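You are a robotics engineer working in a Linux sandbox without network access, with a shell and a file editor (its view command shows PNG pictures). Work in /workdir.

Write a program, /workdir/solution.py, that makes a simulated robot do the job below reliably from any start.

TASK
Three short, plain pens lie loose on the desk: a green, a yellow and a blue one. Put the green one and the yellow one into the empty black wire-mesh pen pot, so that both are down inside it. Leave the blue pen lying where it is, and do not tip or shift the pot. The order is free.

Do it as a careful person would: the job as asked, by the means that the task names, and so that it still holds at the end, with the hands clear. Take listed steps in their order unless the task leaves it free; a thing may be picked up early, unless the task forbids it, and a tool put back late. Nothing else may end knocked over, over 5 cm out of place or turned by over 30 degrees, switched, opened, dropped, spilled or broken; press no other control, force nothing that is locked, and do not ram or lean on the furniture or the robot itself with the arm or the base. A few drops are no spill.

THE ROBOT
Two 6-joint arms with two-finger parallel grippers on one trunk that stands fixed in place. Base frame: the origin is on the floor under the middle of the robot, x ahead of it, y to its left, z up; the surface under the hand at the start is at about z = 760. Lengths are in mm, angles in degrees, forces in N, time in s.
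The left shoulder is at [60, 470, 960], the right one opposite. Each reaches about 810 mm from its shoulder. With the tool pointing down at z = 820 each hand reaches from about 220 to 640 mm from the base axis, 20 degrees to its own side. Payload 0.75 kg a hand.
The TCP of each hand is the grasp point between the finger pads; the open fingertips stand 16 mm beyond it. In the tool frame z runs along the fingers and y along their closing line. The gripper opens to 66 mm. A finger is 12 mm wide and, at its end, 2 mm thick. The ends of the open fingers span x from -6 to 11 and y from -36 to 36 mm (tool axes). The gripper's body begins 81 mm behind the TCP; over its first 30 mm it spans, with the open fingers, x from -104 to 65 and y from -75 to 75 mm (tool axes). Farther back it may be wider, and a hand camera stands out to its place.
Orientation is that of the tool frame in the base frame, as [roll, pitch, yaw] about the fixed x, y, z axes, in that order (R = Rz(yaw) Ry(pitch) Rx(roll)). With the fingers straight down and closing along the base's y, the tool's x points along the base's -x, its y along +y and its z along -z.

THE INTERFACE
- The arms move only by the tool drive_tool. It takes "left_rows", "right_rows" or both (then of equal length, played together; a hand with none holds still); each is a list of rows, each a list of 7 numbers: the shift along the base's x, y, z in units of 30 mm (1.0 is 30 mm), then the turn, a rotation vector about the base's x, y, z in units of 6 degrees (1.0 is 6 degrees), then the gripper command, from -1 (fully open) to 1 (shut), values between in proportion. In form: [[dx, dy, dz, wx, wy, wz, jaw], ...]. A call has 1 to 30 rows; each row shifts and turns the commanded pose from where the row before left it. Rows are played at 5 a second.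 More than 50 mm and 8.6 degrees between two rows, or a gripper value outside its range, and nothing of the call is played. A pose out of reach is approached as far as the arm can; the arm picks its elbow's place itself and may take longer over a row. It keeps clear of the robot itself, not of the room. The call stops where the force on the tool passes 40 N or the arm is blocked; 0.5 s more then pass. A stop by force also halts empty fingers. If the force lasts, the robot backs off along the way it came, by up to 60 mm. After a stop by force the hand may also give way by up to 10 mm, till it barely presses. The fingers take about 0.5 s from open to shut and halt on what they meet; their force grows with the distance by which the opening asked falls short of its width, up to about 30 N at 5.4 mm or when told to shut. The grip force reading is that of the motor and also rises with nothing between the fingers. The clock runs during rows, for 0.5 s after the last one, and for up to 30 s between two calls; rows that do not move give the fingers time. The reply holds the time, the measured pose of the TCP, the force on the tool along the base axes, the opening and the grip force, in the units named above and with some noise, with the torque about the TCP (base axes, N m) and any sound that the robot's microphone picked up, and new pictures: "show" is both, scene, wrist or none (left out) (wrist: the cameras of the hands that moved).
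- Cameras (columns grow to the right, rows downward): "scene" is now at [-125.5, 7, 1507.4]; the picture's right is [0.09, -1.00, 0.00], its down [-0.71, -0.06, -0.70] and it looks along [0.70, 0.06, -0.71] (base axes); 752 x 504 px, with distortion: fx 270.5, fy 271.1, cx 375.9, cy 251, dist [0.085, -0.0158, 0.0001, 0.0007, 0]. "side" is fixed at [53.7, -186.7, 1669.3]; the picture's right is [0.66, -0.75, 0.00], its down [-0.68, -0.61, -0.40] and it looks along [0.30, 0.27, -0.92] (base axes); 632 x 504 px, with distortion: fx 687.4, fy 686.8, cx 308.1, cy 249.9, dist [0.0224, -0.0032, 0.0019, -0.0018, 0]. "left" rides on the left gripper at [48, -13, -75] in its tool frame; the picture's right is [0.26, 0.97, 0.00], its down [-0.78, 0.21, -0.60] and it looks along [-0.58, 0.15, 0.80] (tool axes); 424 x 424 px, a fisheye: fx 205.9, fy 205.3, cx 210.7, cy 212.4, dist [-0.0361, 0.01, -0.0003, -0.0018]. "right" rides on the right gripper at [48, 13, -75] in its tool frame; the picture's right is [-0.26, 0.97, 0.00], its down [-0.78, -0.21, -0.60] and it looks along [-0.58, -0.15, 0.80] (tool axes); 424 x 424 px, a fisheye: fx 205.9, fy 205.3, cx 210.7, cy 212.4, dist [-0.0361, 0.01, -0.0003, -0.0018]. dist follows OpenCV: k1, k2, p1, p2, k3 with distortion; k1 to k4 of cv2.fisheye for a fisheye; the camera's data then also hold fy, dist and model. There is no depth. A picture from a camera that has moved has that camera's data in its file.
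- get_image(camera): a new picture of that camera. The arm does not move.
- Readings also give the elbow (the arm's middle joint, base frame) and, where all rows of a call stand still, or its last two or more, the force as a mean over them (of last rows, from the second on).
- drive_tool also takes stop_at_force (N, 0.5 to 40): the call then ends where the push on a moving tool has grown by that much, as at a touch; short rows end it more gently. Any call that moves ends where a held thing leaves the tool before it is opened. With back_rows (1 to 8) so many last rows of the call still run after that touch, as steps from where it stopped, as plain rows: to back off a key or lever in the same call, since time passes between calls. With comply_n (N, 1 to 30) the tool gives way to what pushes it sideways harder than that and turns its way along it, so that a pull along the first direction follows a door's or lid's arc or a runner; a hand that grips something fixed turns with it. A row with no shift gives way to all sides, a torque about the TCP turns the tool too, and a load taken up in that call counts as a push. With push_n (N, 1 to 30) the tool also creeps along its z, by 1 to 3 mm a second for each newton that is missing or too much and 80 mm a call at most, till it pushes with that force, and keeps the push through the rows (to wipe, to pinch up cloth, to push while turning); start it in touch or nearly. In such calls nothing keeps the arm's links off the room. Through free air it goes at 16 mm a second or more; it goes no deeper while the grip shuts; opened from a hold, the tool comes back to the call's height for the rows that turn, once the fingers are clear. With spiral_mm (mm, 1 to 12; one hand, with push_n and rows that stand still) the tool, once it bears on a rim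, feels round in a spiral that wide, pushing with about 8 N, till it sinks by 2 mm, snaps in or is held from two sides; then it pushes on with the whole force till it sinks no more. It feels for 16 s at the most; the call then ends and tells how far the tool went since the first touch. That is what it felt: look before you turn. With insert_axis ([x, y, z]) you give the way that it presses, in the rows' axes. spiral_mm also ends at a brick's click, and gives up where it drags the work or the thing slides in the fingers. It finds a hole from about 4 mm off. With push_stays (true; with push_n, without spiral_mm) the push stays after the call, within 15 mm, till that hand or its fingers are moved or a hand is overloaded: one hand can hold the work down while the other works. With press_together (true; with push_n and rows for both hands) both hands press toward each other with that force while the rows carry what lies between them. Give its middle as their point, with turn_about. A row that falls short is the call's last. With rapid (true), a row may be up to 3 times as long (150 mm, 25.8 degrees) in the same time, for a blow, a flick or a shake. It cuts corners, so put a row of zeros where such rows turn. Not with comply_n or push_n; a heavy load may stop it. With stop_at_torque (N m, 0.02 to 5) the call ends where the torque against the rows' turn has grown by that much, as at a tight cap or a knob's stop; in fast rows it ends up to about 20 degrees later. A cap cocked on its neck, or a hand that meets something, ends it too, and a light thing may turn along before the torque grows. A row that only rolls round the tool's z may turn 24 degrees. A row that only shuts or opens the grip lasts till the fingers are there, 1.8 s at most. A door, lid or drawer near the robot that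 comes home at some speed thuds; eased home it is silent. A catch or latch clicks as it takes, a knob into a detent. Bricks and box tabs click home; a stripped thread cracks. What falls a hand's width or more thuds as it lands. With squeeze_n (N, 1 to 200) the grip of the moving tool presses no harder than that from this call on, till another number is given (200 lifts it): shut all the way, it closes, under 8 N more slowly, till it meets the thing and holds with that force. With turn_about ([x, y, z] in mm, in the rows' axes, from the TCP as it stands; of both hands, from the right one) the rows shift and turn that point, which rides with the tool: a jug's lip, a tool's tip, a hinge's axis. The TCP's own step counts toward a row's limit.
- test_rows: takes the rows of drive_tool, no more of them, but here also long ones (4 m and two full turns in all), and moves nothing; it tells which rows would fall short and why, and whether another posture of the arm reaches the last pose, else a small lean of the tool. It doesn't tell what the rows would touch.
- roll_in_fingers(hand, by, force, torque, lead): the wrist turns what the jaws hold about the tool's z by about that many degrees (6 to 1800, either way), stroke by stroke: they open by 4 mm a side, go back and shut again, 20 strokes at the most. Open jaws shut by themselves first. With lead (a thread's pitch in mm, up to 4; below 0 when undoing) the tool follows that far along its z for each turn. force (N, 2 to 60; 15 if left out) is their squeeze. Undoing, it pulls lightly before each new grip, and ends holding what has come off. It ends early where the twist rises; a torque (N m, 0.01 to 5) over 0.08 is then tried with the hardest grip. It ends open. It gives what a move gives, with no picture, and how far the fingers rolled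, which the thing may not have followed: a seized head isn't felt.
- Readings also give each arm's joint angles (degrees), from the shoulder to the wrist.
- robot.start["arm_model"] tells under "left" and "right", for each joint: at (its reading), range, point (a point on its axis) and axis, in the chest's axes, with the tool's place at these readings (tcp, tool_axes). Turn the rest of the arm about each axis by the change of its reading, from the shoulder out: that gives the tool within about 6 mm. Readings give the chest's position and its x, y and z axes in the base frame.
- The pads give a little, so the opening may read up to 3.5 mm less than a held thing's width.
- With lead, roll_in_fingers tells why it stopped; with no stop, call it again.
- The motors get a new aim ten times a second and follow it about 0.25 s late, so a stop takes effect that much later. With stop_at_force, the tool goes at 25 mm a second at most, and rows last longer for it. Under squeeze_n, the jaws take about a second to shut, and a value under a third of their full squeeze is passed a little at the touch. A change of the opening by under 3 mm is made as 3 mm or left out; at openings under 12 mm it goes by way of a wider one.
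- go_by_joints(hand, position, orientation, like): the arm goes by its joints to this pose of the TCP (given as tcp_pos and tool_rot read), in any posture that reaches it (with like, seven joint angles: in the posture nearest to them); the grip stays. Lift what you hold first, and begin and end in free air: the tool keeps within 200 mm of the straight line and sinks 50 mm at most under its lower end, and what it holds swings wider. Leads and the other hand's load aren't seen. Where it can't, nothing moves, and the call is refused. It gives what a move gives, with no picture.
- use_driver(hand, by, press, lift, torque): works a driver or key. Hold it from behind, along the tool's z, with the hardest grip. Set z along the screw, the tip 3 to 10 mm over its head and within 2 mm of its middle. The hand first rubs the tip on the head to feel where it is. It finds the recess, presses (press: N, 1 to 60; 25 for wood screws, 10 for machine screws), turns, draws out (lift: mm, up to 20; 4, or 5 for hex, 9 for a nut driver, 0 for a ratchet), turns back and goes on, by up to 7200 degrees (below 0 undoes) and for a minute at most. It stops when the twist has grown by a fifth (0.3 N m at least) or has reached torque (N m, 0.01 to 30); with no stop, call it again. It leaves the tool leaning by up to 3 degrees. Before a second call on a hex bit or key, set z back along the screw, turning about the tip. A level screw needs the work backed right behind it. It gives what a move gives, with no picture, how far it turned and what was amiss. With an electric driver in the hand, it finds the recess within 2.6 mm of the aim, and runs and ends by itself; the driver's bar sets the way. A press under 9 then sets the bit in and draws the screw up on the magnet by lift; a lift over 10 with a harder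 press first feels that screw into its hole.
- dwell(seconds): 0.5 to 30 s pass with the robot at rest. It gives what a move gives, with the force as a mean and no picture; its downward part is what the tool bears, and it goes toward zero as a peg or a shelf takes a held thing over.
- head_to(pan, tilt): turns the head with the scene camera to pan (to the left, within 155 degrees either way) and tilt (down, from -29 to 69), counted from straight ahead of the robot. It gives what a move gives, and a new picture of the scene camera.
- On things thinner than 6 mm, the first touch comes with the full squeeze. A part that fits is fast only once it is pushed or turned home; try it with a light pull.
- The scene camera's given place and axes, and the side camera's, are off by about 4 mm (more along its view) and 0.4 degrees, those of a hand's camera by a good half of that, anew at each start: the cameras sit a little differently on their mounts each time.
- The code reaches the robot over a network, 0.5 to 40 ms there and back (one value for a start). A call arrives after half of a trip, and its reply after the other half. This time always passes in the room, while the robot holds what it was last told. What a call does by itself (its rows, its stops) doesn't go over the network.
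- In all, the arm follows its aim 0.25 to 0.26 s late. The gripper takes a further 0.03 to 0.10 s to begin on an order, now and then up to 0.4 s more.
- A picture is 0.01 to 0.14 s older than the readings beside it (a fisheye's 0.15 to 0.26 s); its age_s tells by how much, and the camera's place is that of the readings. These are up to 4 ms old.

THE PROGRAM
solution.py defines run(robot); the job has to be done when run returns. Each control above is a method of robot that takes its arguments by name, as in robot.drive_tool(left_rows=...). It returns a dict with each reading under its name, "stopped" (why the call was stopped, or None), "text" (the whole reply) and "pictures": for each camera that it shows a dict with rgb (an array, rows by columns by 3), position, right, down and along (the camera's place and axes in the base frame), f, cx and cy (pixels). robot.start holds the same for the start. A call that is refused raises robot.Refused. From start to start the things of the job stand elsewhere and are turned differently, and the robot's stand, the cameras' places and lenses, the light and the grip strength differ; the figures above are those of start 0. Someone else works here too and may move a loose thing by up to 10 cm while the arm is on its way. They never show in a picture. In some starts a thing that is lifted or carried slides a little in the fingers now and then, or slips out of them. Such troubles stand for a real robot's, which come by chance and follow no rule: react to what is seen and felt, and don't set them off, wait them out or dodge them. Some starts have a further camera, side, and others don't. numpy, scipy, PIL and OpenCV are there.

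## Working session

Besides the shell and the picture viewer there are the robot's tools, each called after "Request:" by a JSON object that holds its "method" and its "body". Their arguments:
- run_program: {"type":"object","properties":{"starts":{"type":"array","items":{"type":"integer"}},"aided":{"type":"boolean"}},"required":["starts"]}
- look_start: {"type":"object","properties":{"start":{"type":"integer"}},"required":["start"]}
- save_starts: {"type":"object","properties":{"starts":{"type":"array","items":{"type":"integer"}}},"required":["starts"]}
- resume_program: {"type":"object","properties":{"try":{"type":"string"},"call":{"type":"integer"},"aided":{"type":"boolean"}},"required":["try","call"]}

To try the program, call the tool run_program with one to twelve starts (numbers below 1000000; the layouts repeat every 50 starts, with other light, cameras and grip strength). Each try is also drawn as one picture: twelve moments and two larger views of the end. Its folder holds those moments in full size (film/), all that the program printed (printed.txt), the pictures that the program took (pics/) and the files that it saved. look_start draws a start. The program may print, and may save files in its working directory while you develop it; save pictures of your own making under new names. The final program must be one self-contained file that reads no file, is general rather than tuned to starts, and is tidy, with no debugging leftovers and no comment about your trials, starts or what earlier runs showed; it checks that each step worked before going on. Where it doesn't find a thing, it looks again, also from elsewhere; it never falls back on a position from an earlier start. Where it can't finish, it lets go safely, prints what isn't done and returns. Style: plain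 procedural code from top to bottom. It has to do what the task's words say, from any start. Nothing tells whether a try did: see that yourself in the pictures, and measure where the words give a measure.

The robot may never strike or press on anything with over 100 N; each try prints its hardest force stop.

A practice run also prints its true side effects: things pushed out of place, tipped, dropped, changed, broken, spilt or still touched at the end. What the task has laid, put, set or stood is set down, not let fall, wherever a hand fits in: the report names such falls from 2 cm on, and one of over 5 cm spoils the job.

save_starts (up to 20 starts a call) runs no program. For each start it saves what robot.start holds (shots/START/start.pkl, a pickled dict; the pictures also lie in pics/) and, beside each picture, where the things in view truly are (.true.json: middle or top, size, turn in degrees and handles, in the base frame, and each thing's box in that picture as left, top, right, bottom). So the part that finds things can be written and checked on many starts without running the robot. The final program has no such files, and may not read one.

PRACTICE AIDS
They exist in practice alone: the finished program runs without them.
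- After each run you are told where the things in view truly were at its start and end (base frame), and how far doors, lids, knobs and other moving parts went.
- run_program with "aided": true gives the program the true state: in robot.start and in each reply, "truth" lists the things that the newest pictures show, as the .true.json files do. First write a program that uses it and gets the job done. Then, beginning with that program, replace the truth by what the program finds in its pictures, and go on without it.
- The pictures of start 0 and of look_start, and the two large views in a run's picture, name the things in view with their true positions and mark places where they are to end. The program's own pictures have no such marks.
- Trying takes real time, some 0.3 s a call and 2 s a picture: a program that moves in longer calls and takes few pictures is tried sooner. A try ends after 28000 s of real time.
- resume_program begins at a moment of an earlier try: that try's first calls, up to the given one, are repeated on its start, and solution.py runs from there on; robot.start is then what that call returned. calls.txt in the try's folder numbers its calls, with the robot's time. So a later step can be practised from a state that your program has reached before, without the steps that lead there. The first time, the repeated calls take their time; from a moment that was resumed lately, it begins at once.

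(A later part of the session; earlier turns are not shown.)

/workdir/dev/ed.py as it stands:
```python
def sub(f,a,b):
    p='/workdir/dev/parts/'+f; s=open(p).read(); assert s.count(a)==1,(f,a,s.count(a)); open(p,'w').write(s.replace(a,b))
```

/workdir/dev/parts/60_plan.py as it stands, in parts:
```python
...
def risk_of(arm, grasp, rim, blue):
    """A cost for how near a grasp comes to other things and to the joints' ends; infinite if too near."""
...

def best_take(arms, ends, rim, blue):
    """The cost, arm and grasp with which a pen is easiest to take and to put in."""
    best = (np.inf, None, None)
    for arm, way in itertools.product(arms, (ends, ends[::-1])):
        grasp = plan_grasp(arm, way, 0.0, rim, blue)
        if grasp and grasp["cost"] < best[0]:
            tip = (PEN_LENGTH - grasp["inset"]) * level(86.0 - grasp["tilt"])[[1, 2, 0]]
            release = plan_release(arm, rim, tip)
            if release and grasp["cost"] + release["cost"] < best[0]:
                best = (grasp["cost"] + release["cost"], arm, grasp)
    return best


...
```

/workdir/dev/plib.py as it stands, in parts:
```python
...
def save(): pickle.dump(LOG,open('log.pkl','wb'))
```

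Request:
{"method": "run_program", "body": {"starts": [1042,1025,1027,1032,1002,1017,1005,1039,1041,1047]}}

```text
start 1042: the program ran to its end; ended at 389 s after 204 calls; force stops 0; side effects: none; picture: runs/044_start1042/film.png
truly, at the start (base frame, mm): green mini pen middle [400.0, -120.0, 763.0], turned -70.0 degrees; pen pot middle [408.0, -44.0, 809.0], turned 80.0 degrees; yellow mini pen middle [400.0, 120.0, 763.0], turned -110.0 degrees; blue mini pen middle [400.0, 220.0, 763.0], turned -110.0 degrees; floral pocket mirror middle [541.0, -145.0, 765.0], turned -130.0 degrees; cream note card middle [540.0, 190.0, 761.0], turned -90.0 degrees; lemon print bag clip lever middle [577.0, -268.0, 781.0], turned to -0.0 degrees (shut 0.0, open 20.0); order pad middle [585.0, 40.0, 764.0], turned -86.0 degrees; lemon print bag clip middle [580.0, -267.0, 775.0], turned -69.0 degrees; paste brush middle [323.0, 400.0, 765.0], turned -90.0 degrees; pink flower magnet middle [638.0, -202.0, 783.0], turned -90.0 degrees; yellow flower magnet middle [636.0, -226.0, 783.0], turned -90.0 degrees; paper flower middle [590.0, 285.0, 760.0], turned -80.0 degrees; green note card middle [640.0, 190.0, 761.0], turned -90.0 degrees; ink pad lid middle [534.0, 380.0, 775.0], turned to -0.0 degrees (shut 0.0, open 178.0); long marker cap middle [571.0, -368.0, 775.0], turned 83.0 degrees
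truly, at the end (base frame, mm): green mini pen middle [408.0, -44.0, 783.0], turned 141.0 degrees; pen pot middle [408.0, -44.0, 809.0], turned 80.0 degrees; yellow mini pen middle [417.0, -49.0, 787.0], turned -134.0 degrees; paste brush middle [323.0, 400.0, 765.0], turned -90.0 degrees; blue mini pen middle [400.0, 220.0, 763.0], turned -110.0 degrees; ink pad lid middle [534.0, 380.0, 775.0], turned to -0.0 degrees (shut 0.0, open 178.0); ink pad middle [534.0, 380.0, 767.0], turned -90.0 degrees; long marker cap middle [571.0, -368.0, 775.0], turned 83.0 degrees; lemon print bag clip lever middle [577.0, -268.0, 781.0], turned to -0.0 degrees (shut 0.0, open 20.0); grey floral bag clip lever middle [570.0, -232.0, 781.0], turned to -0.0 degrees (shut 0.0, open 20.0); cream note card middle [540.0, 190.0, 761.0], turned -90.0 degrees; rubber stamp middle [550.0, 490.0, 799.0], turned -90.0 degrees; paper flower middle [590.0, 285.0, 760.0], turned -80.0 degrees; lilac crystal pen middle [605.0, -352.0, 774.0], turned 85.0 degrees; white pencil middle [625.0, -363.0, 774.0], turned 83.0 degrees; teal highlighter middle [629.0, -320.0, 776.0], turned 82.0 degrees
truly, parts that move: lemon print bag clip lever turns from 0 (shut) to 20 (open) degrees: -0 at the start, -0 to -0 on the way, -0 at the end; ink pad lid turns from 0 (shut) to 178 (open) degrees: -0 at the start, -0 to -0 on the way, -0 at the end; grey floral bag clip lever turns from 0 (shut) to 20 (open) degrees: -0 at the start, -0 to -0 on the way, -0 at the end; correction tape supply reel turns from 0 (shut) to 360 (open) degrees: -0 at the start, -0 to -0 on the way, -0 at the end
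Looking again: the right arm stopped: stopped in row 6 (right hand): the held thing left the tool; the commanded pose is now the measured one.
Looking again: the left arm stopped: stopped in row 5 (left hand): the held thing left the tool; the commanded pose is now the measured one.
Done: the green and the yellow pen are in the pot.

start 1025: the program ran to its end; ended at 462 s after 200 calls; force stops 0; side effects: none; picture: runs/044_start1025/film.png
truly, at the start (base frame, mm): green mini pen middle [400.0, -120.0, 763.0], turned -70.0 degrees; pen pot middle [356.0, 54.0, 809.0], turned -172.0 degrees; yellow mini pen middle [400.0, 120.0, 763.0], turned -110.0 degrees; blue mini pen middle [400.0, 220.0, 763.0], turned -110.0 degrees; floral pocket mirror middle [541.0, -145.0, 765.0], turned -130.0 degrees; grey floral bag clip lever middle [570.0, -232.0, 781.0], turned to -0.0 degrees (shut 0.0, open 20.0); paste brush middle [323.0, 400.0, 765.0], turned -90.0 degrees; grey floral bag clip middle [572.0, -230.0, 775.0], turned -55.0 degrees; cream note card middle [540.0, 190.0, 761.0], turned -90.0 degrees; lemon print bag clip lever middle [577.0, -268.0, 781.0], turned to -0.0 degrees (shut 0.0, open 20.0); lemon print bag clip middle [580.0, -267.0, 775.0], turned -69.0 degrees; pink flower magnet middle [638.0, -202.0, 783.0], turned -90.0 degrees; ink pad lid middle [534.0, 380.0, 775.0], turned to -0.0 degrees (shut 0.0, open 178.0); yellow flower magnet middle [636.0, -226.0, 783.0], turned -90.0 degrees; ink pad middle [534.0, 380.0, 767.0], turned -90.0 degrees; paper flower middle [590.0, 285.0, 760.0], turned -80.0 degrees
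truly, at the end (base frame, mm): green mini pen middle [354.0, 55.0, 784.0], turned -177.0 degrees; pen pot middle [356.0, 54.0, 809.0], turned -172.0 degrees; yellow mini pen middle [361.0, 198.0, 763.0], turned -149.0 degrees; paste brush middle [323.0, 400.0, 765.0], turned -90.0 degrees; blue mini pen middle [400.0, 220.0, 763.0], turned -110.0 degrees; ink pad lid middle [534.0, 380.0, 775.0], turned to -0.0 degrees (shut 0.0, open 178.0); ink pad middle [534.0, 380.0, 767.0], turned -90.0 degrees; long marker cap middle [571.0, -368.0, 775.0], turned 83.0 degrees; lemon print bag clip lever middle [577.0, -268.0, 781.0], turned to -0.0 degrees (shut 0.0, open 20.0); grey floral bag clip lever middle [570.0, -232.0, 781.0], turned to -0.0 degrees (shut 0.0, open 20.0); rubber stamp middle [550.0, 490.0, 799.0], turned -90.0 degrees; cream note card middle [540.0, 190.0, 761.0], turned -90.0 degrees; lemon print bag clip middle [580.0, -267.0, 775.0], turned -69.0 degrees; grey floral bag clip middle [572.0, -230.0, 775.0], turned -55.0 degrees; paper flower middle [590.0, 285.0, 760.0], turned -80.0 degrees; lilac crystal pen middle [605.0, -352.0, 774.0], turned 85.0 degrees
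truly, parts that move: grey floral bag clip lever turns from 0 (shut) to 20 (open) degrees: -0 at the start, -0 to -0 on the way, -0 at the end; lemon print bag clip lever turns from 0 (shut) to 20 (open) degrees: -0 at the start, -0 to -0 on the way, -0 at the end; ink pad lid turns from 0 (shut) to 178 (open) degrees: -0 at the start, -0 to -0 on the way, -0 at the end
Looking again: the left arm stopped: stopped in row 7 (left hand): the held thing left the tool; the commanded pose is now the measured one.
Looking again: neither hand gets at the yellow pen.
Looking again: neither hand gets at the yellow pen.
Looking again: neither hand gets at the yellow pen.
Looking again: neither hand gets at the yellow pen.
Looking again: neither hand gets at the yellow pen.
Looking again: neither hand gets at the yellow pen.
Looking again: there is no room to take the yellow pen.
Looking again: neither hand gets at the yellow pen.
Looking again: neither hand gets at the yellow pen.
Looking again: neither hand gets at the yellow pen.
Looking again: neither hand gets at the yellow pen.
Not done: the yellow pen isn't seen in the pot.

start 1027: the program ran to its end; ended at 195 s after 105 calls; force stops 0; side effects: none; picture: runs/044_start1027/film.png
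truly, at the start (base frame, mm): green mini pen middle [450.0, -120.0, 763.0], turned -70.0 degrees; pen pot middle [430.0, 25.0, 809.0], turned -93.0 degrees; yellow mini pen middle [450.0, 120.0, 763.0], turned -110.0 degrees; blue mini pen middle [450.0, 220.0, 763.0], turned -110.0 degrees; floral pocket mirror middle [591.0, -145.0, 765.0], turned -130.0 degrees; cream note card middle [590.0, 190.0, 761.0], turned -90.0 degrees; paste brush middle [373.0, 400.0, 765.0], turned -90.0 degrees; grey floral bag clip lever middle [620.0, -232.0, 781.0], turned to -0.0 degrees (shut 0.0, open 20.0); grey floral bag clip middle [622.0, -230.0, 775.0], turned -55.0 degrees; lemon print bag clip lever middle [627.0, -268.0, 781.0], turned to -0.0 degrees (shut 0.0, open 20.0); order pad middle [635.0, 40.0, 764.0], turned -86.0 degrees; lemon print bag clip middle [630.0, -267.0, 775.0], turned -69.0 degrees; pink flower magnet middle [688.0, -202.0, 783.0], turned -90.0 degrees; ink pad lid middle [584.0, 380.0, 775.0], turned to -0.0 degrees (shut 0.0, open 178.0); yellow flower magnet middle [686.0, -226.0, 783.0], turned -90.0 degrees; paper flower middle [640.0, 285.0, 760.0], turned -80.0 degrees
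truly, at the end (base frame, mm): green mini pen middle [430.0, 25.0, 783.0], turned 151.0 degrees; pen pot middle [430.0, 25.0, 809.0], turned -93.0 degrees; yellow mini pen middle [423.0, 22.0, 787.0], turned 93.0 degrees; paste brush middle [373.0, 400.0, 765.0], turned -90.0 degrees; blue mini pen middle [450.0, 220.0, 763.0], turned -110.0 degrees; ink pad lid middle [584.0, 380.0, 775.0], turned to -0.0 degrees (shut 0.0, open 178.0); ink pad middle [584.0, 380.0, 767.0], turned -90.0 degrees; long marker cap middle [621.0, -368.0, 775.0], turned 83.0 degrees; lemon print bag clip lever middle [627.0, -268.0, 781.0], turned to -0.0 degrees (shut 0.0, open 20.0); grey floral bag clip lever middle [620.0, -232.0, 781.0], turned to -0.0 degrees (shut 0.0, open 20.0); lemon print bag clip middle [630.0, -267.0, 775.0], turned -69.0 degrees; grey floral bag clip middle [622.0, -230.0, 775.0], turned -55.0 degrees; rubber stamp middle [600.0, 490.0, 799.0], turned -90.0 degrees; cream note card middle [590.0, 190.0, 761.0], turned -90.0 degrees; floral pocket mirror middle [591.0, -145.0, 765.0], turned -130.0 degrees; lilac crystal pen middle [655.0, -352.0, 774.0], turned 85.0 degrees
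truly, parts that move: grey floral bag clip lever turns from 0 (shut) to 20 (open) degrees: -0 at the start, -0 to -0 on the way, -0 at the end; lemon print bag clip lever turns from 0 (shut) to 20 (open) degrees: -0 at the start, -0 to -0 on the way, -0 at the end; ink pad lid turns from 0 (shut) to 178 (open) degrees: -0 at the start, -0 to -0 on the way, -0 at the end; top left drawer cabinet drawer slides from 0 (shut) to 315 (open) mm: 0 at the start, 0 to 0 on the way, 0 at the end
Done: the green and the yellow pen are in the pot.

start 1032: the program ran to its end; ended at 190 s after 104 calls; force stops 0; side effects: none; picture: runs/044_start1032/film.png
truly, at the start (base frame, mm): green mini pen middle [450.0, -120.0, 763.0], turned -70.0 degrees; pen pot middle [463.0, -58.0, 809.0], turned -179.0 degrees; yellow mini pen middle [450.0, 120.0, 763.0], turned -110.0 degrees; blue mini pen middle [450.0, 220.0, 763.0], turned -110.0 degrees; paste brush middle [373.0, 400.0, 765.0], turned -90.0 degrees; cream note card middle [590.0, 190.0, 761.0], turned -90.0 degrees; order pad middle [635.0, 40.0, 764.0], turned -86.0 degrees; floral pocket mirror middle [591.0, -145.0, 765.0], turned -130.0 degrees; ink pad lid middle [584.0, 380.0, 775.0], turned to -0.0 degrees (shut 0.0, open 178.0); grey floral bag clip lever middle [620.0, -232.0, 781.0], turned to -0.0 degrees (shut 0.0, open 20.0); paper flower middle [640.0, 285.0, 760.0], turned -80.0 degrees; ink pad middle [584.0, 380.0, 767.0], turned -90.0 degrees; grey floral bag clip middle [622.0, -230.0, 775.0], turned -55.0 degrees
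truly, at the end (base frame, mm): green mini pen middle [463.0, -59.0, 785.0], turned 147.0 degrees; pen pot middle [463.0, -58.0, 809.0], turned -179.0 degrees; yellow mini pen middle [452.0, -64.0, 789.0], turned -55.0 degrees; paste brush middle [373.0, 400.0, 765.0], turned -90.0 degrees; blue mini pen middle [450.0, 220.0, 763.0], turned -110.0 degrees; ink pad lid middle [584.0, 380.0, 775.0], turned to -0.0 degrees (shut 0.0, open 178.0); ink pad middle [584.0, 380.0, 767.0], turned -90.0 degrees; long marker cap middle [621.0, -368.0, 775.0], turned 83.0 degrees; lemon print bag clip lever middle [627.0, -268.0, 781.0], turned to -0.0 degrees (shut 0.0, open 20.0); grey floral bag clip lever middle [620.0, -232.0, 781.0], turned to -0.0 degrees (shut 0.0, open 20.0); lemon print bag clip middle [630.0, -267.0, 775.0], turned -69.0 degrees; grey floral bag clip middle [622.0, -230.0, 775.0], turned -55.0 degrees; rubber stamp middle [600.0, 490.0, 799.0], turned -90.0 degrees; cream note card middle [590.0, 190.0, 761.0], turned -90.0 degrees; floral pocket mirror middle [591.0, -145.0, 765.0], turned -130.0 degrees; lilac crystal pen middle [655.0, -352.0, 774.0], turned 85.0 degrees
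truly, parts that move: ink pad lid turns from 0 (shut) to 178 (open) degrees: -0 at the start, -0 to -0 on the way, -0 at the end; grey floral bag clip lever turns from 0 (shut) to 20 (open) degrees: -0 at the start, -0 to -0 on the way, -0 at the end; lemon print bag clip lever turns from 0 (shut) to 20 (open) degrees: -0 at the start, -0 to -0 on the way, -0 at the end; top left drawer cabinet drawer slides from 0 (shut) to 315 (open) mm: 0 at the start, 0 to 0 on the way, 0 at the end; blue pocket notebook cover turns from 0 (shut) to 175 (open) degrees: -0 at the start, -0 to -0 on the way, -0 at the end; correction tape supply reel turns from 0 (shut) to 360 (open) degrees: -0 at the start, -0 to -0 on the way, -0 at the end
Done: the green and the yellow pen are in the pot.

start 1002: the program ran to its end; ended at 260 s after 135 calls; force stops 0; side effects: none; picture: runs/044_start1002/film.png
truly, at the start (base frame, mm): green mini pen middle [450.0, -120.0, 763.0], turned -70.0 degrees; pen pot middle [387.0, 57.0, 809.0], turned 92.0 degrees; yellow mini pen middle [450.0, 120.0, 763.0], turned -110.0 degrees; blue mini pen middle [450.0, 220.0, 763.0], turned -110.0 degrees; floral pocket mirror middle [591.0, -145.0, 765.0], turned -130.0 degrees; cream note card middle [590.0, 190.0, 761.0], turned -90.0 degrees; paste brush middle [373.0, 400.0, 765.0], turned -90.0 degrees; lemon print bag clip lever middle [627.0, -268.0, 781.0], turned to -0.0 degrees (shut 0.0, open 20.0); order pad middle [635.0, 40.0, 764.0], turned -86.0 degrees; ink pad lid middle [584.0, 380.0, 775.0], turned to -0.0 degrees (shut 0.0, open 178.0); paper flower middle [640.0, 285.0, 760.0], turned -80.0 degrees; ink pad middle [584.0, 380.0, 767.0],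 turned -90.0 degrees
truly, at the end (base frame, mm): green mini pen middle [387.0, 57.0, 783.0], turned -177.0 degrees; pen pot middle [387.0, 57.0, 809.0], turned 92.0 degrees; yellow mini pen middle [381.0, 52.0, 786.0], turned 59.0 degrees; paste brush middle [373.0, 400.0, 765.0], turned -90.0 degrees; blue mini pen middle [450.0, 220.0, 763.0], turned -110.0 degrees; ink pad lid middle [584.0, 380.0, 775.0], turned to -0.0 degrees (shut 0.0, open 178.0); ink pad middle [584.0, 380.0, 767.0], turned -90.0 degrees; lemon print bag clip lever middle [627.0, -268.0, 781.0], turned to -0.0 degrees (shut 0.0, open 20.0); rubber stamp middle [600.0, 490.0, 799.0], turned -90.0 degrees; cream note card middle [590.0, 190.0, 761.0], turned -90.0 degrees; grey floral bag clip lever middle [620.0, -232.0, 781.0], turned to -0.0 degrees (shut 0.0, open 20.0); paper flower middle [640.0, 285.0, 760.0], turned -80.0 degrees; lilac crystal pen middle [655.0, -352.0, 774.0], turned 85.0 degrees; floral pocket mirror middle [591.0, -145.0, 765.0], turned -130.0 degrees; white pencil middle [675.0, -363.0, 774.0], turned 83.0 degrees; teal highlighter middle [679.0, -320.0, 776.0], turned 82.0 degrees
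truly, parts that move: lemon print bag clip lever turns from 0 (shut) to 20 (open) degrees: -0 at the start, -0 to -0 on the way, -0 at the end; ink pad lid turns from 0 (shut) to 178 (open) degrees: -0 at the start, -0 to -0 on the way, -0 at the end; correction tape supply reel turns from 0 (shut) to 360 (open) degrees: -0 at the start, -0 to -0 on the way, -0 at the end; grey floral bag clip lever turns from 0 (shut) to 20 (open) degrees: -0 at the start, -0 to -0 on the way, -0 at the end; top left drawer cabinet drawer slides from 0 (shut) to 315 (open) mm: 0 at the start, 0 to 0 on the way, 0 at the end
Done: the green and the yellow pen are in the pot.

start 1017: the program ran to its end; ended at 311 s after 168 calls; force stops 0; side effects: none; picture: runs/044_start1017/film.png
truly, at the start (base frame, mm): green mini pen middle [450.0, -70.0, 763.0], turned -70.0 degrees; pen pot middle [387.0, 5.0, 809.0], turned 21.0 degrees; yellow mini pen middle [450.0, 170.0, 763.0], turned -110.0 degrees; blue mini pen middle [450.0, 270.0, 763.0], turned -110.0 degrees; cream note card middle [590.0, 240.0, 761.0], turned -90.0 degrees; floral pocket mirror middle [591.0, -95.0, 765.0], turned -130.0 degrees; paste brush middle [373.0, 450.0, 765.0], turned -90.0 degrees; grey floral bag clip lever middle [620.0, -182.0, 781.0], turned to -0.0 degrees (shut 0.0, open 20.0); grey floral bag clip middle [621.0, -180.0, 775.0], turned -55.0 degrees; order pad middle [635.0, 90.0, 764.0], turned -86.0 degrees; lemon print bag clip lever middle [627.0, -218.0, 781.0], turned to -0.0 degrees (shut 0.0, open 20.0); lemon print bag clip middle [630.0, -217.0, 775.0], turned -69.0 degrees; ink pad lid middle [584.0, 430.0, 775.0], turned to -0.0 degrees (shut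 0.0, open 178.0); paper flower middle [640.0, 335.0, 760.0], turned -80.0 degrees; ink pad middle [584.0, 430.0, 767.0], turned -90.0 degrees; green note card middle [690.0, 240.0, 761.0], turned -90.0 degrees
truly, at the end (base frame, mm): green mini pen middle [387.0, 4.0, 783.0], turned 151.0 degrees; pen pot middle [387.0, 5.0, 809.0], turned 21.0 degrees; yellow mini pen middle [380.0, 0.0, 786.0], turned -37.0 degrees; paste brush middle [373.0, 450.0, 765.0], turned -90.0 degrees; blue mini pen middle [450.0, 270.0, 763.0], turned -110.0 degrees; ink pad lid middle [584.0, 430.0, 775.0], turned to -0.0 degrees (shut 0.0, open 178.0); long marker cap middle [621.0, -318.0, 775.0], turned 83.0 degrees; ink pad middle [584.0, 430.0, 767.0], turned -90.0 degrees; cream note card middle [590.0, 240.0, 761.0], turned -90.0 degrees; lemon print bag clip lever middle [627.0, -218.0, 781.0], turned to -0.0 degrees (shut 0.0, open 20.0); lemon print bag clip middle [630.0, -217.0, 775.0], turned -69.0 degrees; grey floral bag clip lever middle [620.0, -182.0, 781.0], turned to -0.0 degrees (shut 0.0, open 20.0); grey floral bag clip middle [621.0, -180.0, 775.0], turned -55.0 degrees; lilac crystal pen middle [655.0, -302.0, 774.0], turned 85.0 degrees; paper flower middle [640.0, 335.0, 760.0], turned -80.0 degrees; white pencil middle [675.0, -313.0, 774.0], turned 83.0 degrees
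truly, parts that move: grey floral bag clip lever turns from 0 (shut) to 20 (open) degrees: -0 at the start, -0 to -0 on the way, -0 at the end; lemon print bag clip lever turns from 0 (shut) to 20 (open) degrees: -0 at the start, -0 to -0 on the way, -0 at the end; ink pad lid turns from 0 (shut) to 178 (open) degrees: -0 at the start, -0 to -0 on the way, -0 at the end; correction tape supply reel turns from 0 (shut) to 360 (open) degrees: -0 at the start, -0 to -0 on the way, -0 at the end; top left drawer cabinet drawer slides from 0 (shut) to 315 (open) mm: 0 at the start, 0 to 0 on the way, 0 at the end
Looking again: the left arm stopped: stopped in row 5 (left hand): the held thing left the tool; the commanded pose is now the measured one.
Done: the green and the yellow pen are in the pot.

start 1005: the program ran to its end; ended at 271 s after 140 calls; force stops 0; side effects: none; picture: runs/044_start1005/film.png
truly, at the start (base frame, mm): green mini pen middle [450.0, -70.0, 763.0], turned -70.0 degrees; pen pot middle [399.0, 99.0, 809.0], turned 75.0 degrees; yellow mini pen middle [450.0, 170.0, 763.0], turned -110.0 degrees; blue mini pen middle [450.0, 270.0, 763.0], turned -110.0 degrees; paste brush middle [373.0, 450.0, 765.0], turned -90.0 degrees; floral pocket mirror middle [591.0, -95.0, 765.0], turned -130.0 degrees; cream note card middle [590.0, 240.0, 761.0], turned -90.0 degrees; ink pad lid middle [584.0, 430.0, 775.0], turned to -0.0 degrees (shut 0.0, open 178.0); ink pad middle [584.0, 430.0, 767.0], turned -90.0 degrees
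truly, at the end (base frame, mm): green mini pen middle [411.0, 123.0, 804.0], turned -177.0 degrees; pen pot middle [399.0, 99.0, 809.0], turned 75.0 degrees; yellow mini pen middle [399.0, 99.0, 783.0], turned -26.0 degrees; paste brush middle [373.0, 450.0, 765.0], turned -90.0 degrees; blue mini pen middle [450.0, 270.0, 763.0], turned -110.0 degrees; ink pad lid middle [584.0, 430.0, 775.0], turned to -0.0 degrees (shut 0.0, open 178.0); ink pad middle [584.0, 430.0, 767.0], turned -90.0 degrees; cream note card middle [590.0, 240.0, 761.0], turned -90.0 degrees; lemon print bag clip lever middle [627.0, -218.0, 781.0], turned to -0.0 degrees (shut 0.0, open 20.0); paper flower middle [640.0, 335.0, 760.0], turned -80.0 degrees; grey floral bag clip lever middle [620.0, -182.0, 781.0], turned to -0.0 degrees (shut 0.0, open 20.0); rubber stamp middle [600.0, 540.0, 799.0], turned -90.0 degrees; lilac crystal pen middle [655.0, -302.0, 774.0], turned 85.0 degrees; white pencil middle [675.0, -313.0, 774.0], turned 83.0 degrees; teal highlighter middle [679.0, -270.0, 776.0], turned 82.0 degrees; floral click pen middle [666.0, -256.0, 774.0], turned 85.0 degrees
truly, parts that move: ink pad lid turns from 0 (shut) to 178 (open) degrees: -0 at the start, -0 to -0 on the way, -0 at the end; lemon print bag clip lever turns from 0 (shut) to 20 (open) degrees: -0 at the start, -0 to -0 on the way, -0 at the end; correction tape supply reel turns from 0 (shut) to 360 (open) degrees: -0 at the start, -0 to -0 on the way, -0 at the end; grey floral bag clip lever turns from 0 (shut) to 20 (open) degrees: -0 at the start, -0 to -0 on the way, -0 at the end; top left drawer cabinet drawer slides from 0 (shut) to 315 (open) mm: 0 at the start, 0 to 0 on the way, 0 at the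 end
Looking again: the pot isn't seen where it was.
Done: the green and the yellow pen are in the pot.

start 1039: the program ran to its end; ended at 252 s after 135 calls; force stops 0; side effects: none; picture: runs/044_start1039/film.png
truly, at the start (base frame, mm): green mini pen middle [450.0, -170.0, 763.0], turned -70.0 degrees; pen pot middle [366.0, -94.0, 809.0], turned -19.0 degrees; yellow mini pen middle [450.0, 70.0, 763.0], turned -110.0 degrees; blue mini pen middle [450.0, 170.0, 763.0], turned -110.0 degrees; paste brush middle [373.0, 350.0, 765.0], turned -90.0 degrees; cream note card middle [590.0, 140.0, 761.0], turned -90.0 degrees; floral pocket mirror middle [591.0, -195.0, 765.0], turned -130.0 degrees
truly, at the end (base frame, mm): green mini pen middle [358.0, -90.0, 786.0], turned 106.0 degrees; pen pot middle [366.0, -94.0, 809.0], turned -19.0 degrees; yellow mini pen middle [366.0, -94.0, 783.0], turned 25.0 degrees; paste brush middle [373.0, 350.0, 765.0], turned -90.0 degrees; blue mini pen middle [450.0, 170.0, 763.0], turned -110.0 degrees; ink pad lid middle [584.0, 330.0, 775.0], turned to -0.0 degrees (shut 0.0, open 178.0); ink pad middle [584.0, 330.0, 767.0], turned -90.0 degrees; rubber stamp middle [600.0, 440.0, 799.0], turned -90.0 degrees; grey floral bag clip lever middle [620.0, -282.0, 781.0], turned to -0.0 degrees (shut 0.0, open 20.0); lemon print bag clip lever middle [627.0, -318.0, 781.0], turned to -0.0 degrees (shut 0.0, open 20.0); grey floral bag clip middle [622.0, -280.0, 775.0], turned -55.0 degrees; lemon print bag clip middle [630.0, -317.0, 775.0], turned -69.0 degrees; long marker cap middle [621.0, -418.0, 775.0], turned 83.0 degrees; floral pocket mirror middle [591.0, -195.0, 765.0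], turned -130.0 degrees; cream note card middle [590.0, 140.0, 761.0], turned -90.0 degrees; paper flower middle [640.0, 235.0, 760.0], turned -80.0 degrees
truly, parts that move: ink pad lid turns from 0 (shut) to 178 (open) degrees: -0 at the start, -0 to -0 on the way, -0 at the end; lemon print bag clip lever turns from 0 (shut) to 20 (open) degrees: -0 at the start, -0 to -0 on the way, -0 at the end; grey floral bag clip lever turns from 0 (shut) to 20 (open) degrees: -0 at the start, -0 to -0 on the way, -0 at the end; correction tape supply reel turns from 0 (shut) to 360 (open) degrees: -0 at the start, -0 to -0 on the way, -0 at the end; top left drawer cabinet drawer slides from 0 (shut) to 315 (open) mm: 0 at the start, 0 to 0 on the way, 0 at the end
Done: the green and the yellow pen are in the pot.

start 1041: the program ran to its end; ended at 260 s after 140 calls; force stops 0; side effects: none; picture: runs/044_start1041/film.png
truly, at the start (base frame, mm): green mini pen middle [450.0, -120.0, 763.0], turned -70.0 degrees; pen pot middle [385.0, -42.0, 809.0], turned 50.0 degrees; yellow mini pen middle [450.0, 120.0, 763.0], turned -110.0 degrees; floral pocket mirror middle [591.0, -145.0, 765.0], turned -130.0 degrees; grey floral bag clip lever middle [619.0, -232.0, 781.0], turned to -0.0 degrees (shut 0.0, open 20.0); grey floral bag clip middle [621.0, -230.0, 775.0], turned -55.0 degrees; lemon print bag clip lever middle [627.0, -268.0, 781.0], turned to -0.0 degrees (shut 0.0, open 20.0); lemon print bag clip middle [630.0, -267.0, 775.0], turned -69.0 degrees; blue mini pen middle [450.0, 220.0, 763.0], turned -110.0 degrees; long marker cap middle [621.0, -368.0, 775.0], turned 83.0 degrees; yellow flower magnet middle [686.0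, -226.0, 783.0], turned -90.0 degrees; pink flower magnet middle [688.0, -202.0, 783.0], turned -90.0 degrees; floral click pen middle [666.0, -306.0, 774.0], turned 85.0 degrees; teal highlighter middle [679.0, -321.0, 776.0], turned 82.0 degrees; lilac crystal pen middle [655.0, -352.0, 774.0], turned 85.0 degrees; correction tape supply reel middle [691.0, -284.0, 775.0], turned to -0.0 degrees (shut 0.0, open 360.0)
truly, at the end (base frame, mm): green mini pen middle [380.0, -38.0, 787.0], turned 117.0 degrees; pen pot middle [385.0, -42.0, 809.0], turned 50.0 degrees; yellow mini pen middle [386.0, -42.0, 784.0], turned 11.0 degrees; paste brush middle [373.0, 400.0, 765.0], turned -90.0 degrees; blue mini pen middle [450.0, 220.0, 763.0], turned -110.0 degrees; ink pad lid middle [584.0, 380.0, 775.0], turned to -0.0 degrees (shut 0.0, open 178.0); ink pad middle [584.0, 380.0, 767.0], turned -90.0 degrees; long marker cap middle [621.0, -368.0, 775.0], turned 83.0 degrees; rubber stamp middle [600.0, 490.0, 799.0], turned -90.0 degrees; lemon print bag clip lever middle [627.0, -268.0, 781.0], turned to -0.0 degrees (shut 0.0, open 20.0); cream note card middle [590.0, 190.0, 761.0], turned -90.0 degrees; grey floral bag clip lever middle [619.0, -232.0, 781.0], turned to -0.0 degrees (shut 0.0, open 20.0); lemon print bag clip middle [630.0, -267.0, 775.0], turned -69.0 degrees; grey floral bag clip middle [621.0, -230.0, 775.0], turned -55.0 degrees; paper flower middle [640.0, 285.0, 760.0], turned -80.0 degrees; floral pocket mirror middle [591.0, -145.0, 765.0], turned -130.0 degrees
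truly, parts that move: grey floral bag clip lever turns from 0 (shut) to 20 (open) degrees: -0 at the start, -0 to -0 on the way, -0 at the end; lemon print bag clip lever turns from 0 (shut) to 20 (open) degrees: -0 at the start, -0 to -0 on the way, -0 at the end; correction tape supply reel turns from 0 (shut) to 360 (open) degrees: -0 at the start, -0 to -0 on the way, -0 at the end; ink pad lid turns from 0 (shut) to 178 (open) degrees: -0 at the start, -0 to -0 on the way, -0 at the end; top left drawer cabinet drawer slides from 0 (shut) to 315 (open) mm: 0 at the start, 0 to 0 on the way, 0 at the end
Done: the green and the yellow pen are in the pot.

start 1047: the program ran to its end; ended at 253 s after 136 calls; force stops 0; side effects: none; picture: runs/044_start1047/film.png
truly, at the start (base frame, mm): green mini pen middle [450.0, -170.0, 763.0], turned -70.0 degrees; pen pot middle [391.0, -66.0, 809.0], turned -1.0 degrees; yellow mini pen middle [450.0, 70.0, 763.0], turned -110.0 degrees; blue mini pen middle [450.0, 170.0, 763.0], turned -110.0 degrees; paste brush middle [373.0, 350.0, 765.0], turned -90.0 degrees; cream note card middle [590.0, 140.0, 761.0], turned -90.0 degrees; ink pad lid middle [584.0, 330.0, 775.0], turned to -0.0 degrees (shut 0.0, open 178.0); ink pad middle [584.0, 330.0, 767.0], turned -90.0 degrees; order pad middle [635.0, -10.0, 764.0], turned -86.0 degrees; paper flower middle [640.0, 235.0, 760.0], turned -80.0 degrees; floral pocket mirror middle [591.0, -195.0, 765.0], turned -130.0 degrees
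truly, at the end (base frame, mm): green mini pen middle [384.0, -60.0, 786.0], turned 124.0 degrees; pen pot middle [391.0, -66.0, 809.0], turned -1.0 degrees; yellow mini pen middle [391.0, -66.0, 783.0], turned 20.0 degrees; paste brush middle [373.0, 350.0, 765.0], turned -90.0 degrees; blue mini pen middle [450.0, 170.0, 763.0], turned -110.0 degrees; ink pad lid middle [584.0, 330.0, 775.0], turned to -0.0 degrees (shut 0.0, open 178.0); ink pad middle [584.0, 330.0, 767.0], turned -90.0 degrees; rubber stamp middle [600.0, 440.0, 799.0], turned -90.0 degrees; grey floral bag clip lever middle [619.0, -282.0, 781.0], turned to -0.0 degrees (shut 0.0, open 20.0); lemon print bag clip lever middle [627.0, -318.0, 781.0], turned to -0.0 degrees (shut 0.0, open 20.0); long marker cap middle [621.0, -418.0, 775.0], turned 83.0 degrees; floral pocket mirror middle [591.0, -195.0, 765.0], turned -130.0 degrees; cream note card middle [590.0, 140.0, 761.0], turned -90.0 degrees; paper flower middle [640.0, 235.0, 760.0], turned -80.0 degrees; lilac crystal pen middle [655.0, -402.0, 774.0], turned 85.0 degrees; teal highlighter middle [679.0, -371.0, 776.0], turned 82.0 degrees
truly, parts that move: ink pad lid turns from 0 (shut) to 178 (open) degrees: -0 at the start, -0 to -0 on the way, -0 at the end; lemon print bag clip lever turns from 0 (shut) to 20 (open) degrees: -0 at the start, -0 to -0 on the way, -0 at the end; grey floral bag clip lever turns from 0 (shut) to 20 (open) degrees: -0 at the start, -0 to -0 on the way, -0 at the end; correction tape supply reel turns from 0 (shut) to 360 (open) degrees: -0 at the start, -0 to -0 on the way, -0 at the end; top left drawer cabinet drawer slides from 0 (shut) to 315 (open) mm: 0 at the start, 0 to 0 on the way,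 0 at the end
Done: the green and the yellow pen are in the pot.
```

```bash
cd /workdir && cp solution.py dev/solution_044.py && python3 - <<'EOF'
import glob
from PIL import Image, ImageDraw
pics=sorted(p for p in glob.glob('runs/044_start1025/pics/*.png') if 'scene' not in p and 'side' not in p)
print([p.split('/')[-1][:-4] for p in pics])
sel=pics[-4:-1]
sheet=Image.new('RGB',(450*3,450))
for i,p in enumerate(sel):
    im=Image.open(p).convert('RGB').crop((102,0,322,220)).resize((450,450),Image.LANCZOS).point(lambda v:min(255,int(255*(v/255)**0.7)))
    ImageDraw.Draw(im).text((4,4),p.split('/')[-1],fill=(255,255,0)); sheet.paste(im,(450*i,0))
sheet.save('dev/s1025.png')
EOF
cat dev/t_seq.py; cat dev/parts/60_plan.py | sed -n 1,100p
```

```text
['000_left', '000_right', '004_left', '006_left', '012_right', '014_right', '022_right', '025_right', '030_right', '032_right', '035_right', '037_right', '060_right', '062_right', '065_right', '067_right', '077_left', '080_left', '086_left', '088_left', '091_left', '093_left', '111_right', '115_left', '120_left', '123_left', '125_left', '127_left', '153_left', '155_left', '160_right', '163_left', '168_left', '170_left', '175_right', '178_left', '183_left', '185_left', '190_right', '193_left', '198_left', '200_left', '203_left', '208_right', '211_left', '216_left', '218_left', '222_right', '225_left', '229_left', '231_left', '235_right']
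import sys,pickle,numpy as np,itertools
from multiprocessing import Pool
src=open('/workdir/solution.py').read().split('# ---- development logging')[0]
for a,b in zip(sys.argv[2::2],sys.argv[3::2]):
    assert a in src,a; src=src.replace(a,b)
def note(*a): pass
def note_gap(g,gap): g['gap']=gap
exec(src)
L=pickle.load(open('/workdir/runs/027_start2/log.pkl','rb')); start=L[0][2]
arms=[new_arm(start,h) for h in('left','right')]
pen=lambda x,y,a: np.array([x,y,PEN_Z])+np.array([-38,38])[:,None]*level(a)
def seq(e,rim,blue):
    out=[]
    for k in range(6):
        try: arm,g=choose(arms,'green',e,rim,blue)
        except Trouble: return out+['XXX']
        out.append('%s%d/%d/%d g%d c%d'%('T%d:'%g['turn'] if g['turn'] else '',g['tilt'],g['yaw'],g['roll'],min(g['gap'],99),g['cost']))
        if not g['turn']: return out
        e=turned(g['ends'],g['turn'])
    return out+['LOOP']
def lay(a):
    px,oy,dx,dy=a; rim=np.array([px+dx,oy+dy,RIM_Z]); blue=pen(px,oy+220,-20.)
    e=pen(px,oy+120,-20.) if dy>0 else pen(px,oy-120,20.)
    return seq(e,rim,blue)
def case(i):
    r=np.random.default_rng(i)
    while True:
        oy=r.choice([-50,0,50]); px=r.choice([400,450])
        rim=np.array([r.uniform(318,453),oy+r.uniform(-70,70),RIM_Z])
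        blue=pen(px,oy+220,-20.)
        c=rim+r.uniform(45,170)*level(r.uniform(0,360))
        e=pen(c[0],c[1],r.uniform(0,360))
        pts=np.linspace(*e,17)
        if clearance(pts,rim,blue).min()>4.5 and 230<pts[:,0].min() and pts[:,0].max()<px+90: return e,rim,blue
def rnd(i): return seq(*case(i))
if __name__=='__main__':
  with Pool() as p:
    if sys.argv[1]=='lay':
        A=[(px,oy,dx,dy) for px,oy in ((400,-50),(450,0),(450,50)) for dy in (58,45,-45,-58) for dx in (-85,-62,-40,-20)]
        for a,o in zip(A,p.map(lay,A)): print(a,' -> '.join(o))
    else:
        O=p.map(rnd,range(int(sys.argv[1])))
        import collections
        print(collections.Counter((o[-1] if o[-1] in('XXX','LOOP') else 'ok',len(o)) for o in O))
        for i,o in enumerate(O):
            if o[-1] in('XXX','LOOP'):
                e,rim,blue=case(i); print(i,'pot',rim[:2].round(),'pen',e.mean(0)[:2].round(),round(heading_of(e[1]-e[0])%180),' -> '.join(o))


# ---------------------------------------------------------------- planning

PLATFORM_X, PLATFORM_Z = 181.0, 832.0   # the robot keeps its hands out of what is nearer and lower


def clearance(points, rim, blue):
    """How far each point is from the pot and, if its ends are known, from the blue pen."""
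    gaps = np.hypot(np.maximum(apart(points, rim) - POT_RADIUS, 0.0), np.maximum(points[:, 2] - RIM_Z, 0.0))
    if blue is not None:
        to_blue = np.linalg.norm(points[:, None] - np.linspace(*blue, 17), axis=2).min(axis=1)
        gaps = np.minimum(gaps, to_blue - PEN_RADIUS)
    return gaps


def grasp_pose(arm, grasp, height=0.0):
    """The pinch and rotation for taking a lying pen near the first of its ends, or on the way there.

    The last stretch follows the camera's line of sight, so the pen shows between the
    fingertips. Higher up, the hand stays back so that its fingers don't hide the pen.
    """
    near, far = grasp["ends"]
    heading = heading_of(far - near) + grasp["yaw"]
    rotation = tool_rotation(heading, grasp["tilt"], grasp["roll"])
    low, back = min(height, 60.0), np.interp(height, [20.0, 60.0, 120.0, 200.0], [0.0, 22.0, 48.0, 100.0])
    way = low * sight_line(arm, rotation) + (height - low) * UP - back * level(heading)
    return near + grasp["inset"] * unit(far - near) + way, rotation


def turned(ends, turn):
    """Where a pen lies once its first end is drawn round by this angle. The other end stays."""
    near, far = ends
    return np.array([far + apart(near, far) * level(heading_of(near - far) + turn), far])


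def sweep_of(grasp):
    """The step along the desk with which the open fingers turn a pen, their play included."""
    near, far = grasp["ends"]
    step = (turned(grasp["ends"], grasp["turn"])[0] - near) * (1.0 - grasp["inset"] / apart(near, far))
    return step + 7.0 * unit(step)


def risk_of(arm, grasp, rim, blue):
    """A cost for how near a grasp comes to other things and to the joints' ends; infinite if too near."""
    ends, body = grasp["ends"], hand_points(PICK_OPENING)
    pinch, rotation = grasp_pose(arm, grasp)
    way = [grasp_pose(arm, grasp, height)[0] for height in (200.0, 90.0, 60.0, 40.0, 20.0, -6.0)]
    if grasp["turn"]:
        way += [pinch + part * sweep_of(grasp) for part in (0.5, 1.0)]
        pen = np.vstack([np.linspace(*turned(ends, part * grasp["turn"]), 8)[:5] for part in (0.5, 1.0)])
    else:   # the pen swings into line as the fingers shut
        pen = pinch + np.linspace(25.0, 70.0, 4)[:, None] * level(heading_of(ends[1] - ends[0]) + grasp["yaw"])
    way = np.array(way + [np.r_[way[-1][:2], CARRY_Z]])
    as_seen = way[:, None] + rotation.apply(body)
    as_read = way[:, None] + (arm["lean"].inv() * rotation).apply(body)
    doubt = 0.05 * np.linalg.norm(body, axis=1)   # the tool's lean is known only roughly
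    gap = min(np.min([clearance(points, rim, blue) - doubt for points in as_seen]),
              as_read[as_read[..., 2] < PLATFORM_Z, 0].min() - PLATFORM_X)
    if grasp["turn"] or grasp["yaw"]:
        gap = min(gap, clearance(pen, rim, blue).min() - PEN_RADIUS)
    note_gap(grasp, gap)
    if gap < 3.0:
        return np.inf
    beyond = as_seen[-1, :, 0].max() - ends[:, 0].max()   # the desk's far side is crowded
    worst = max(strain(arm, place, rotation) for place in way)
    return max(18.0 - gap, 0.0) ** 2 / 8 + max(beyond - 40.0, 0.0) / 6 + worst


def plan_grasp(arm, ends, turn, rim, blue):
    """The least awkward way to take a pen by its first end or, with a turn, to draw that end round.

    None if there is no way. The yaw is the hand's heading counted from the pen's.
    """
    best, widest = None, 50.0 if turn else 10.0
    yaws = sorted(np.arange(-widest, widest + 1.0, 10.0), key=abs)
    for tilt, yaw, roll in itertools.product((38.0, 32.0, 26.0, 20.0, 12.0), yaws, (0.0, -8.0, 8.0)):
        across = max(abs(yaw), abs(yaw - turn))
        wedge = np.sin(np.radians(across)) / np.tan(np.radians(73.0 - tilt))   # a sloping finger rides on the pen
        cost = (4.0 + abs(turn) / 10 if turn else 0.6 * (38.0 - tilt)) + 20.0 * wedge ** 2 + (roll / 4) ** 2
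        cost += sum(max(4.0 - np.linalg.norm(other - [tilt, yaw, roll]) / 4, 0.0) for other in arm["tried"])
        if across > widest or (best and cost >= best["cost"]):
            continue
        grasp = {"ends": ends, "turn": turn, "tilt": tilt, "yaw": yaw, "roll": roll,
                 "inset": 11.0 + abs(yaw) / 4 if turn else 9.0}
        cost += risk_of(arm, grasp, rim, blue)
        if cost < (best["cost"] if best else np.inf):
            best = dict(grasp, cost=cost)
    return best


def lift_over(points, radius, gap):
    """For each row of points: the lift that keeps them gap from a level ring round the origin."""
    room = gap ** 2 - (apart(points, 0.0) - radius) ** 2
    return np.where(room > 0, np.sqrt(np.abs(room)) - points[..., 2], -np.inf).max(axis=1)


def release_offset(heading, tilt, tip):
    """Where to let go, from the rim's centre, of a pen whose free end is at tip in the tool frame.
```

View /workdir/dev/s1025.png

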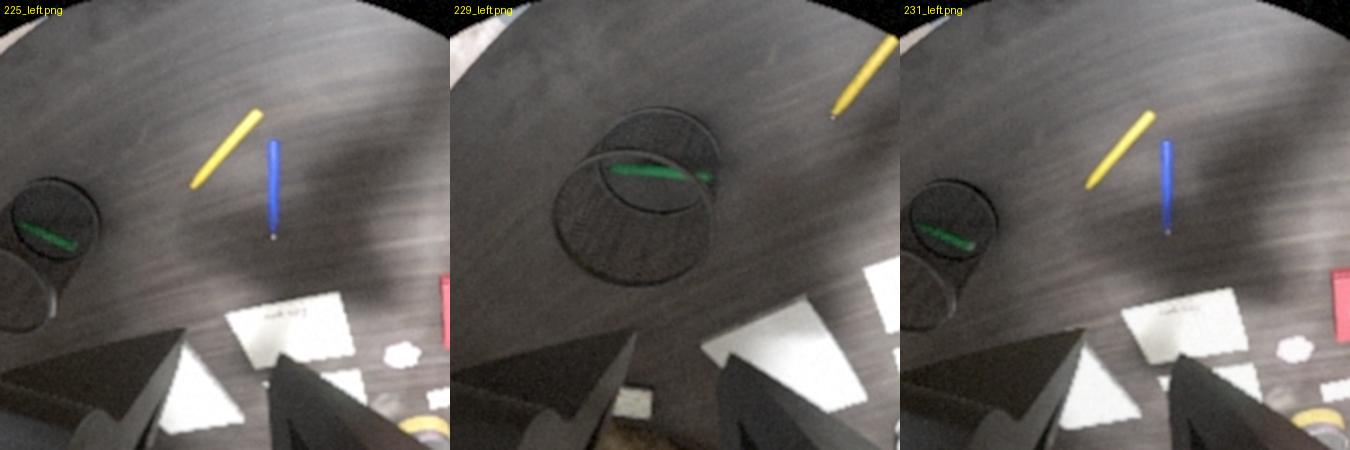

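```bash
cd /workdir && cp -r dev/parts dev/parts_v7 && python3 - <<'EOF'
exec(open('dev/ed.py').read())
P='60_plan.py'
sub(P,'''    low, back = min(height, 60.0), np.interp(height, [20.0, 60.0, 120.0, 200.0], [0.0, 22.0, 48.0, 100.0])
''','''    backs = np.r_[0.0, np.array([22.0, 48.0, 100.0]) + max(grasp["inset"] - 25.0, 0.0)]
    low, back = min(height, 60.0), np.interp(height, [20.0, 60.0, 120.0, 200.0], backs)
''')
sub(P,'''"""The pinch and rotation for taking a lying pen near the first of its ends, or on the way there.''',
      '''"""The pinch and rotation for taking a lying pen at the inset from its first end, or on the way there.''')
sub(P,'''        grasp = {"ends": ends, "turn": turn, "tilt": tilt, "yaw": yaw, "roll": roll,
                 "inset": 11.0 + abs(yaw) / 4 if turn else 9.0}
        cost += risk_of(arm, grasp, rim, blue)
        if cost < (best["cost"] if best else np.inf):
            best = dict(grasp, cost=cost)
    return best
''','''        grasp = {"ends": ends, "turn": turn, "shift": False, "tilt": tilt, "yaw": yaw, "roll": roll,
                 "inset": 11.0 + abs(yaw) / 4 if turn else 9.0}
        cost += risk_of(arm, grasp, rim, blue)
        if cost < (best["cost"] if best else np.inf):
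            best = dict(grasp, cost=cost)
    return best


def plan_shift(arm, ends, rim, blue):
    """The least awkward way to take a pen anywhere along its length, only to lay it elsewhere; or None."""
    best = None
    for inset, tilt, roll in itertools.product((25.0, 15.0, 35.0, 45.0, 55.0), (12.0, 24.0, 0.0), (0.0, -8.0, 8.0)):
        grasp = {"ends": ends, "turn": 0.0, "shift": True, "tilt": tilt, "yaw": 0.0, "roll": roll, "inset": inset}
        cost = inset / 10 + (roll / 4) ** 2 + risk_of(arm, grasp, rim, blue)
        if cost < (best["cost"] if best else np.inf):
            best = dict(grasp, cost=cost)
    return best
''')
s=open('dev/parts/'+P).read()
print(s[s.index('def best_take'):])
EOF
sed -n 68,106p dev/parts/70_task.py; sed -n 140,215p dev/parts/70_task.py; nproc
```

```text
def best_take(arms, ends, rim, blue):
    """The cost, arm and grasp with which a pen is easiest to take and to put in."""
    best = (np.inf, None, None)
    for arm, way in itertools.product(arms, (ends, ends[::-1])):
        grasp = plan_grasp(arm, way, 0.0, rim, blue)
        if grasp and grasp["cost"] < best[0]:
            tip = (PEN_LENGTH - grasp["inset"]) * level(86.0 - grasp["tilt"])[[1, 2, 0]]
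            release = plan_release(arm, rim, tip)
            if release and grasp["cost"] + release["cost"] < best[0]:
                best = (grasp["cost"] + release["cost"], arm, grasp)
    return best


def choose(arms, colour, ends, rim, blue):
    """The arm and the grasp to begin with. A pen that lies awkwardly is first turned on the desk."""
    best = best_take(arms, ends, rim, blue)
    note('take', colour, best[0], best[1] and best[1]['hand'], best[2] and {k: v for k, v in best[2].items() if k != 'ends'})
    for turn, way, arm in itertools.product((25.0, -25.0, 50.0, -50.0), (ends, ends[::-1]), arms):
        if best[0] < 20.0:
            break
        grasp = plan_grasp(arm, way, turn, rim, blue)
        if grasp and grasp["cost"] < best[0]:
            cost = grasp["cost"] + best_take(arms, turned(way, turn), rim, blue)[0]
            if cost < best[0]:
                best = (cost, arm, grasp)
                note('sweep', colour, cost, arm['hand'], {k: v for k, v in grasp.items() if k != 'ends'})
    if best[0] == np.inf:
        raise Trouble(f"neither hand gets at the {colour} pen")
    return best[1], dict(best[2], colour=colour)

    return seen


def pick(robot, arm, grasp, rim):
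    """Come down on the pen step by step, watching it and the pot; then lift it, or only turn it."""
    rise(robot, arm)
    set_jaws(robot, arm, PICK_OPENING)
    move(robot, arm, *grasp_pose(arm, grasp, 200.0))
    cam = look(robot, arm)
    rim = follow_pot(arm, cam, rim, 60.0)
    grasp = follow_pen(cam, grasp, 60.0)
    blue = lying_pen(cam, "blue", around(grasp["ends"][0], 150.0))
    again = plan_grasp(arm, grasp["ends"], grasp["turn"], rim, blue)
    if again is None:
        raise Trouble(f"there is no room to take the {grasp['colour']} pen")
    grasp.update(again)
    arm["tried"].append(np.array([grasp["tilt"], grasp["yaw"], grasp["roll"]]))
    note('again', {k: v for k, v in grasp.items() if k != 'ends'})
    for height, slack in ((120.0, 30.0), (60.0, 20.0), (20.0, 15.0)):
        move(robot, arm, *grasp_pose(arm, grasp, height))
        cam = look(robot, arm)
        note('pick', height, tool_pose(arm)[0] - grasp_pose(arm, grasp, height)[0])
        if height > 20.0:
            rim = follow_pot(arm, cam, rim, slack)
        grasp = follow_pen(cam, grasp, slack)
    settle(robot, arm, *grasp_pose(arm, grasp, 12.0), 25.0, 2.5)
    touch_desk(robot, arm)
    if grasp["turn"]:
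        move(robot, arm, tool_pose(arm)[0] + sweep_of(grasp), step=4.0)
        note('swept', tool_pose(arm)[0] - grasp_pose(arm, grasp)[0] - sweep_of(grasp), arm['reading'][arm['hand'] + '_wrist_force'])
    else:
        for opening in (17.0, 13.5, 10.0, 6.5):   # little by little, so that the pen swings into line
            set_jaws(robot, arm, opening)
        if not grip(robot, arm):
            raise Trouble(f"the fingers have missed the {grasp['colour']} pen")
        note('shut', tool_pose(arm)[0] - grasp_pose(arm, grasp)[0], grasp['inset'], opening_of(arm), arm['reading'][arm['hand'] + '_wrist_force'])
        arm["grasp"], arm["tried"] = grasp, []
    rise(robot, arm)

    rise(robot, arm)


def lay_down(robot, arm, rim):
    """Put the held pen back on the desk where it came from, or as near as the pot allows."""
    rise(robot, arm)
    pinch, rotation = grasp_pose(arm, arm["grasp"])
    points = np.vstack([pinch + rotation.apply(hand_points(PICK_OPENING)), np.linspace(*arm["grasp"]["ends"], 9)])
    shift = np.zeros(3)
    while clearance(points + shift, rim, None).min() < 8.0:
        shift += 10.0 * level(heading_of(pinch - rim))
    move(robot, arm, np.r_[(pinch + shift)[:2], CARRY_Z], rotation)
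    move(robot, arm, pinch + shift + 20.0 * sight_line(arm, rotation), rotation)
    touch_desk(robot, arm)
    set_jaws(robot, arm, PICK_OPENING)
    arm["grasp"] = None
    rise(robot, arm)


def check_grip(robot, arm):
    """After a step that didn't work: keep a pen that is held firmly, and else open the fingers."""
    if arm["grasp"]:
        set_jaws(robot, arm, 0.0)
        if not holds_pen(arm):
            arm["grasp"] = None
            set_jaws(robot, arm, RELEASE_OPENING)


def run(robot):
    arms = [new_arm(robot.start, hand) for hand in ("left", "right")]
    left_over, rim = list(WANTED), None
    try:
        for arm in arms:
            find_mount(robot, arm)
    except Trouble as trouble:
        print(f"Going on with the cameras' places as given: {trouble}.")

    for attempt in range(ROUNDS + 1):
        try:
            for arm in arms:
                check_grip(robot, arm)
                park(robot, arm)
            holder = next((arm for arm in arms if arm["grasp"]), None)
            scene = robot.head_to(pan=0.0, tilt=52.0)["pictures"]["scene"]
            note('ROUND', attempt)
            rim, cam = find_pot(robot, arms if attempt % 2 else arms[::-1], scene)
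            left_over = [colour for colour in WANTED
                         if (holder and holder["grasp"]["colour"] == colour) or not pen_in_pot(cam, colour, rim)]
            if not left_over or attempt == ROUNDS:
                break
            if holder:
                make_room(robot, arms, holder)
            else:
                colour = left_over[attempt % len(left_over)]
                ends, rim, blue = find_pen(robot, arms, scene, colour, rim)
                holder, grasp = choose(arms, colour, ends, rim, blue)
                make_room(robot, arms, holder)
                pick(robot, holder, grasp, rim)
            if holder["grasp"]:
                put(robot, holder, rim)
        except Trouble as trouble:
            note('TROUBLE', str(trouble))
            print(f"Looking again: {trouble}.")

    for arm in arms:
        try:
            if arm["grasp"] and holds_pen(arm):
                lay_down(robot, arm, rim)
            park(robot, arm)
        except Trouble as trouble:
            print(f"Not tidied up: {trouble}.")
    for colour in left_over:
        print(f"Not done: the {colour} pen isn't seen in the pot.")
    if not left_over:
        print("Done: the green and the yellow pen are in the pot.")
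2
```

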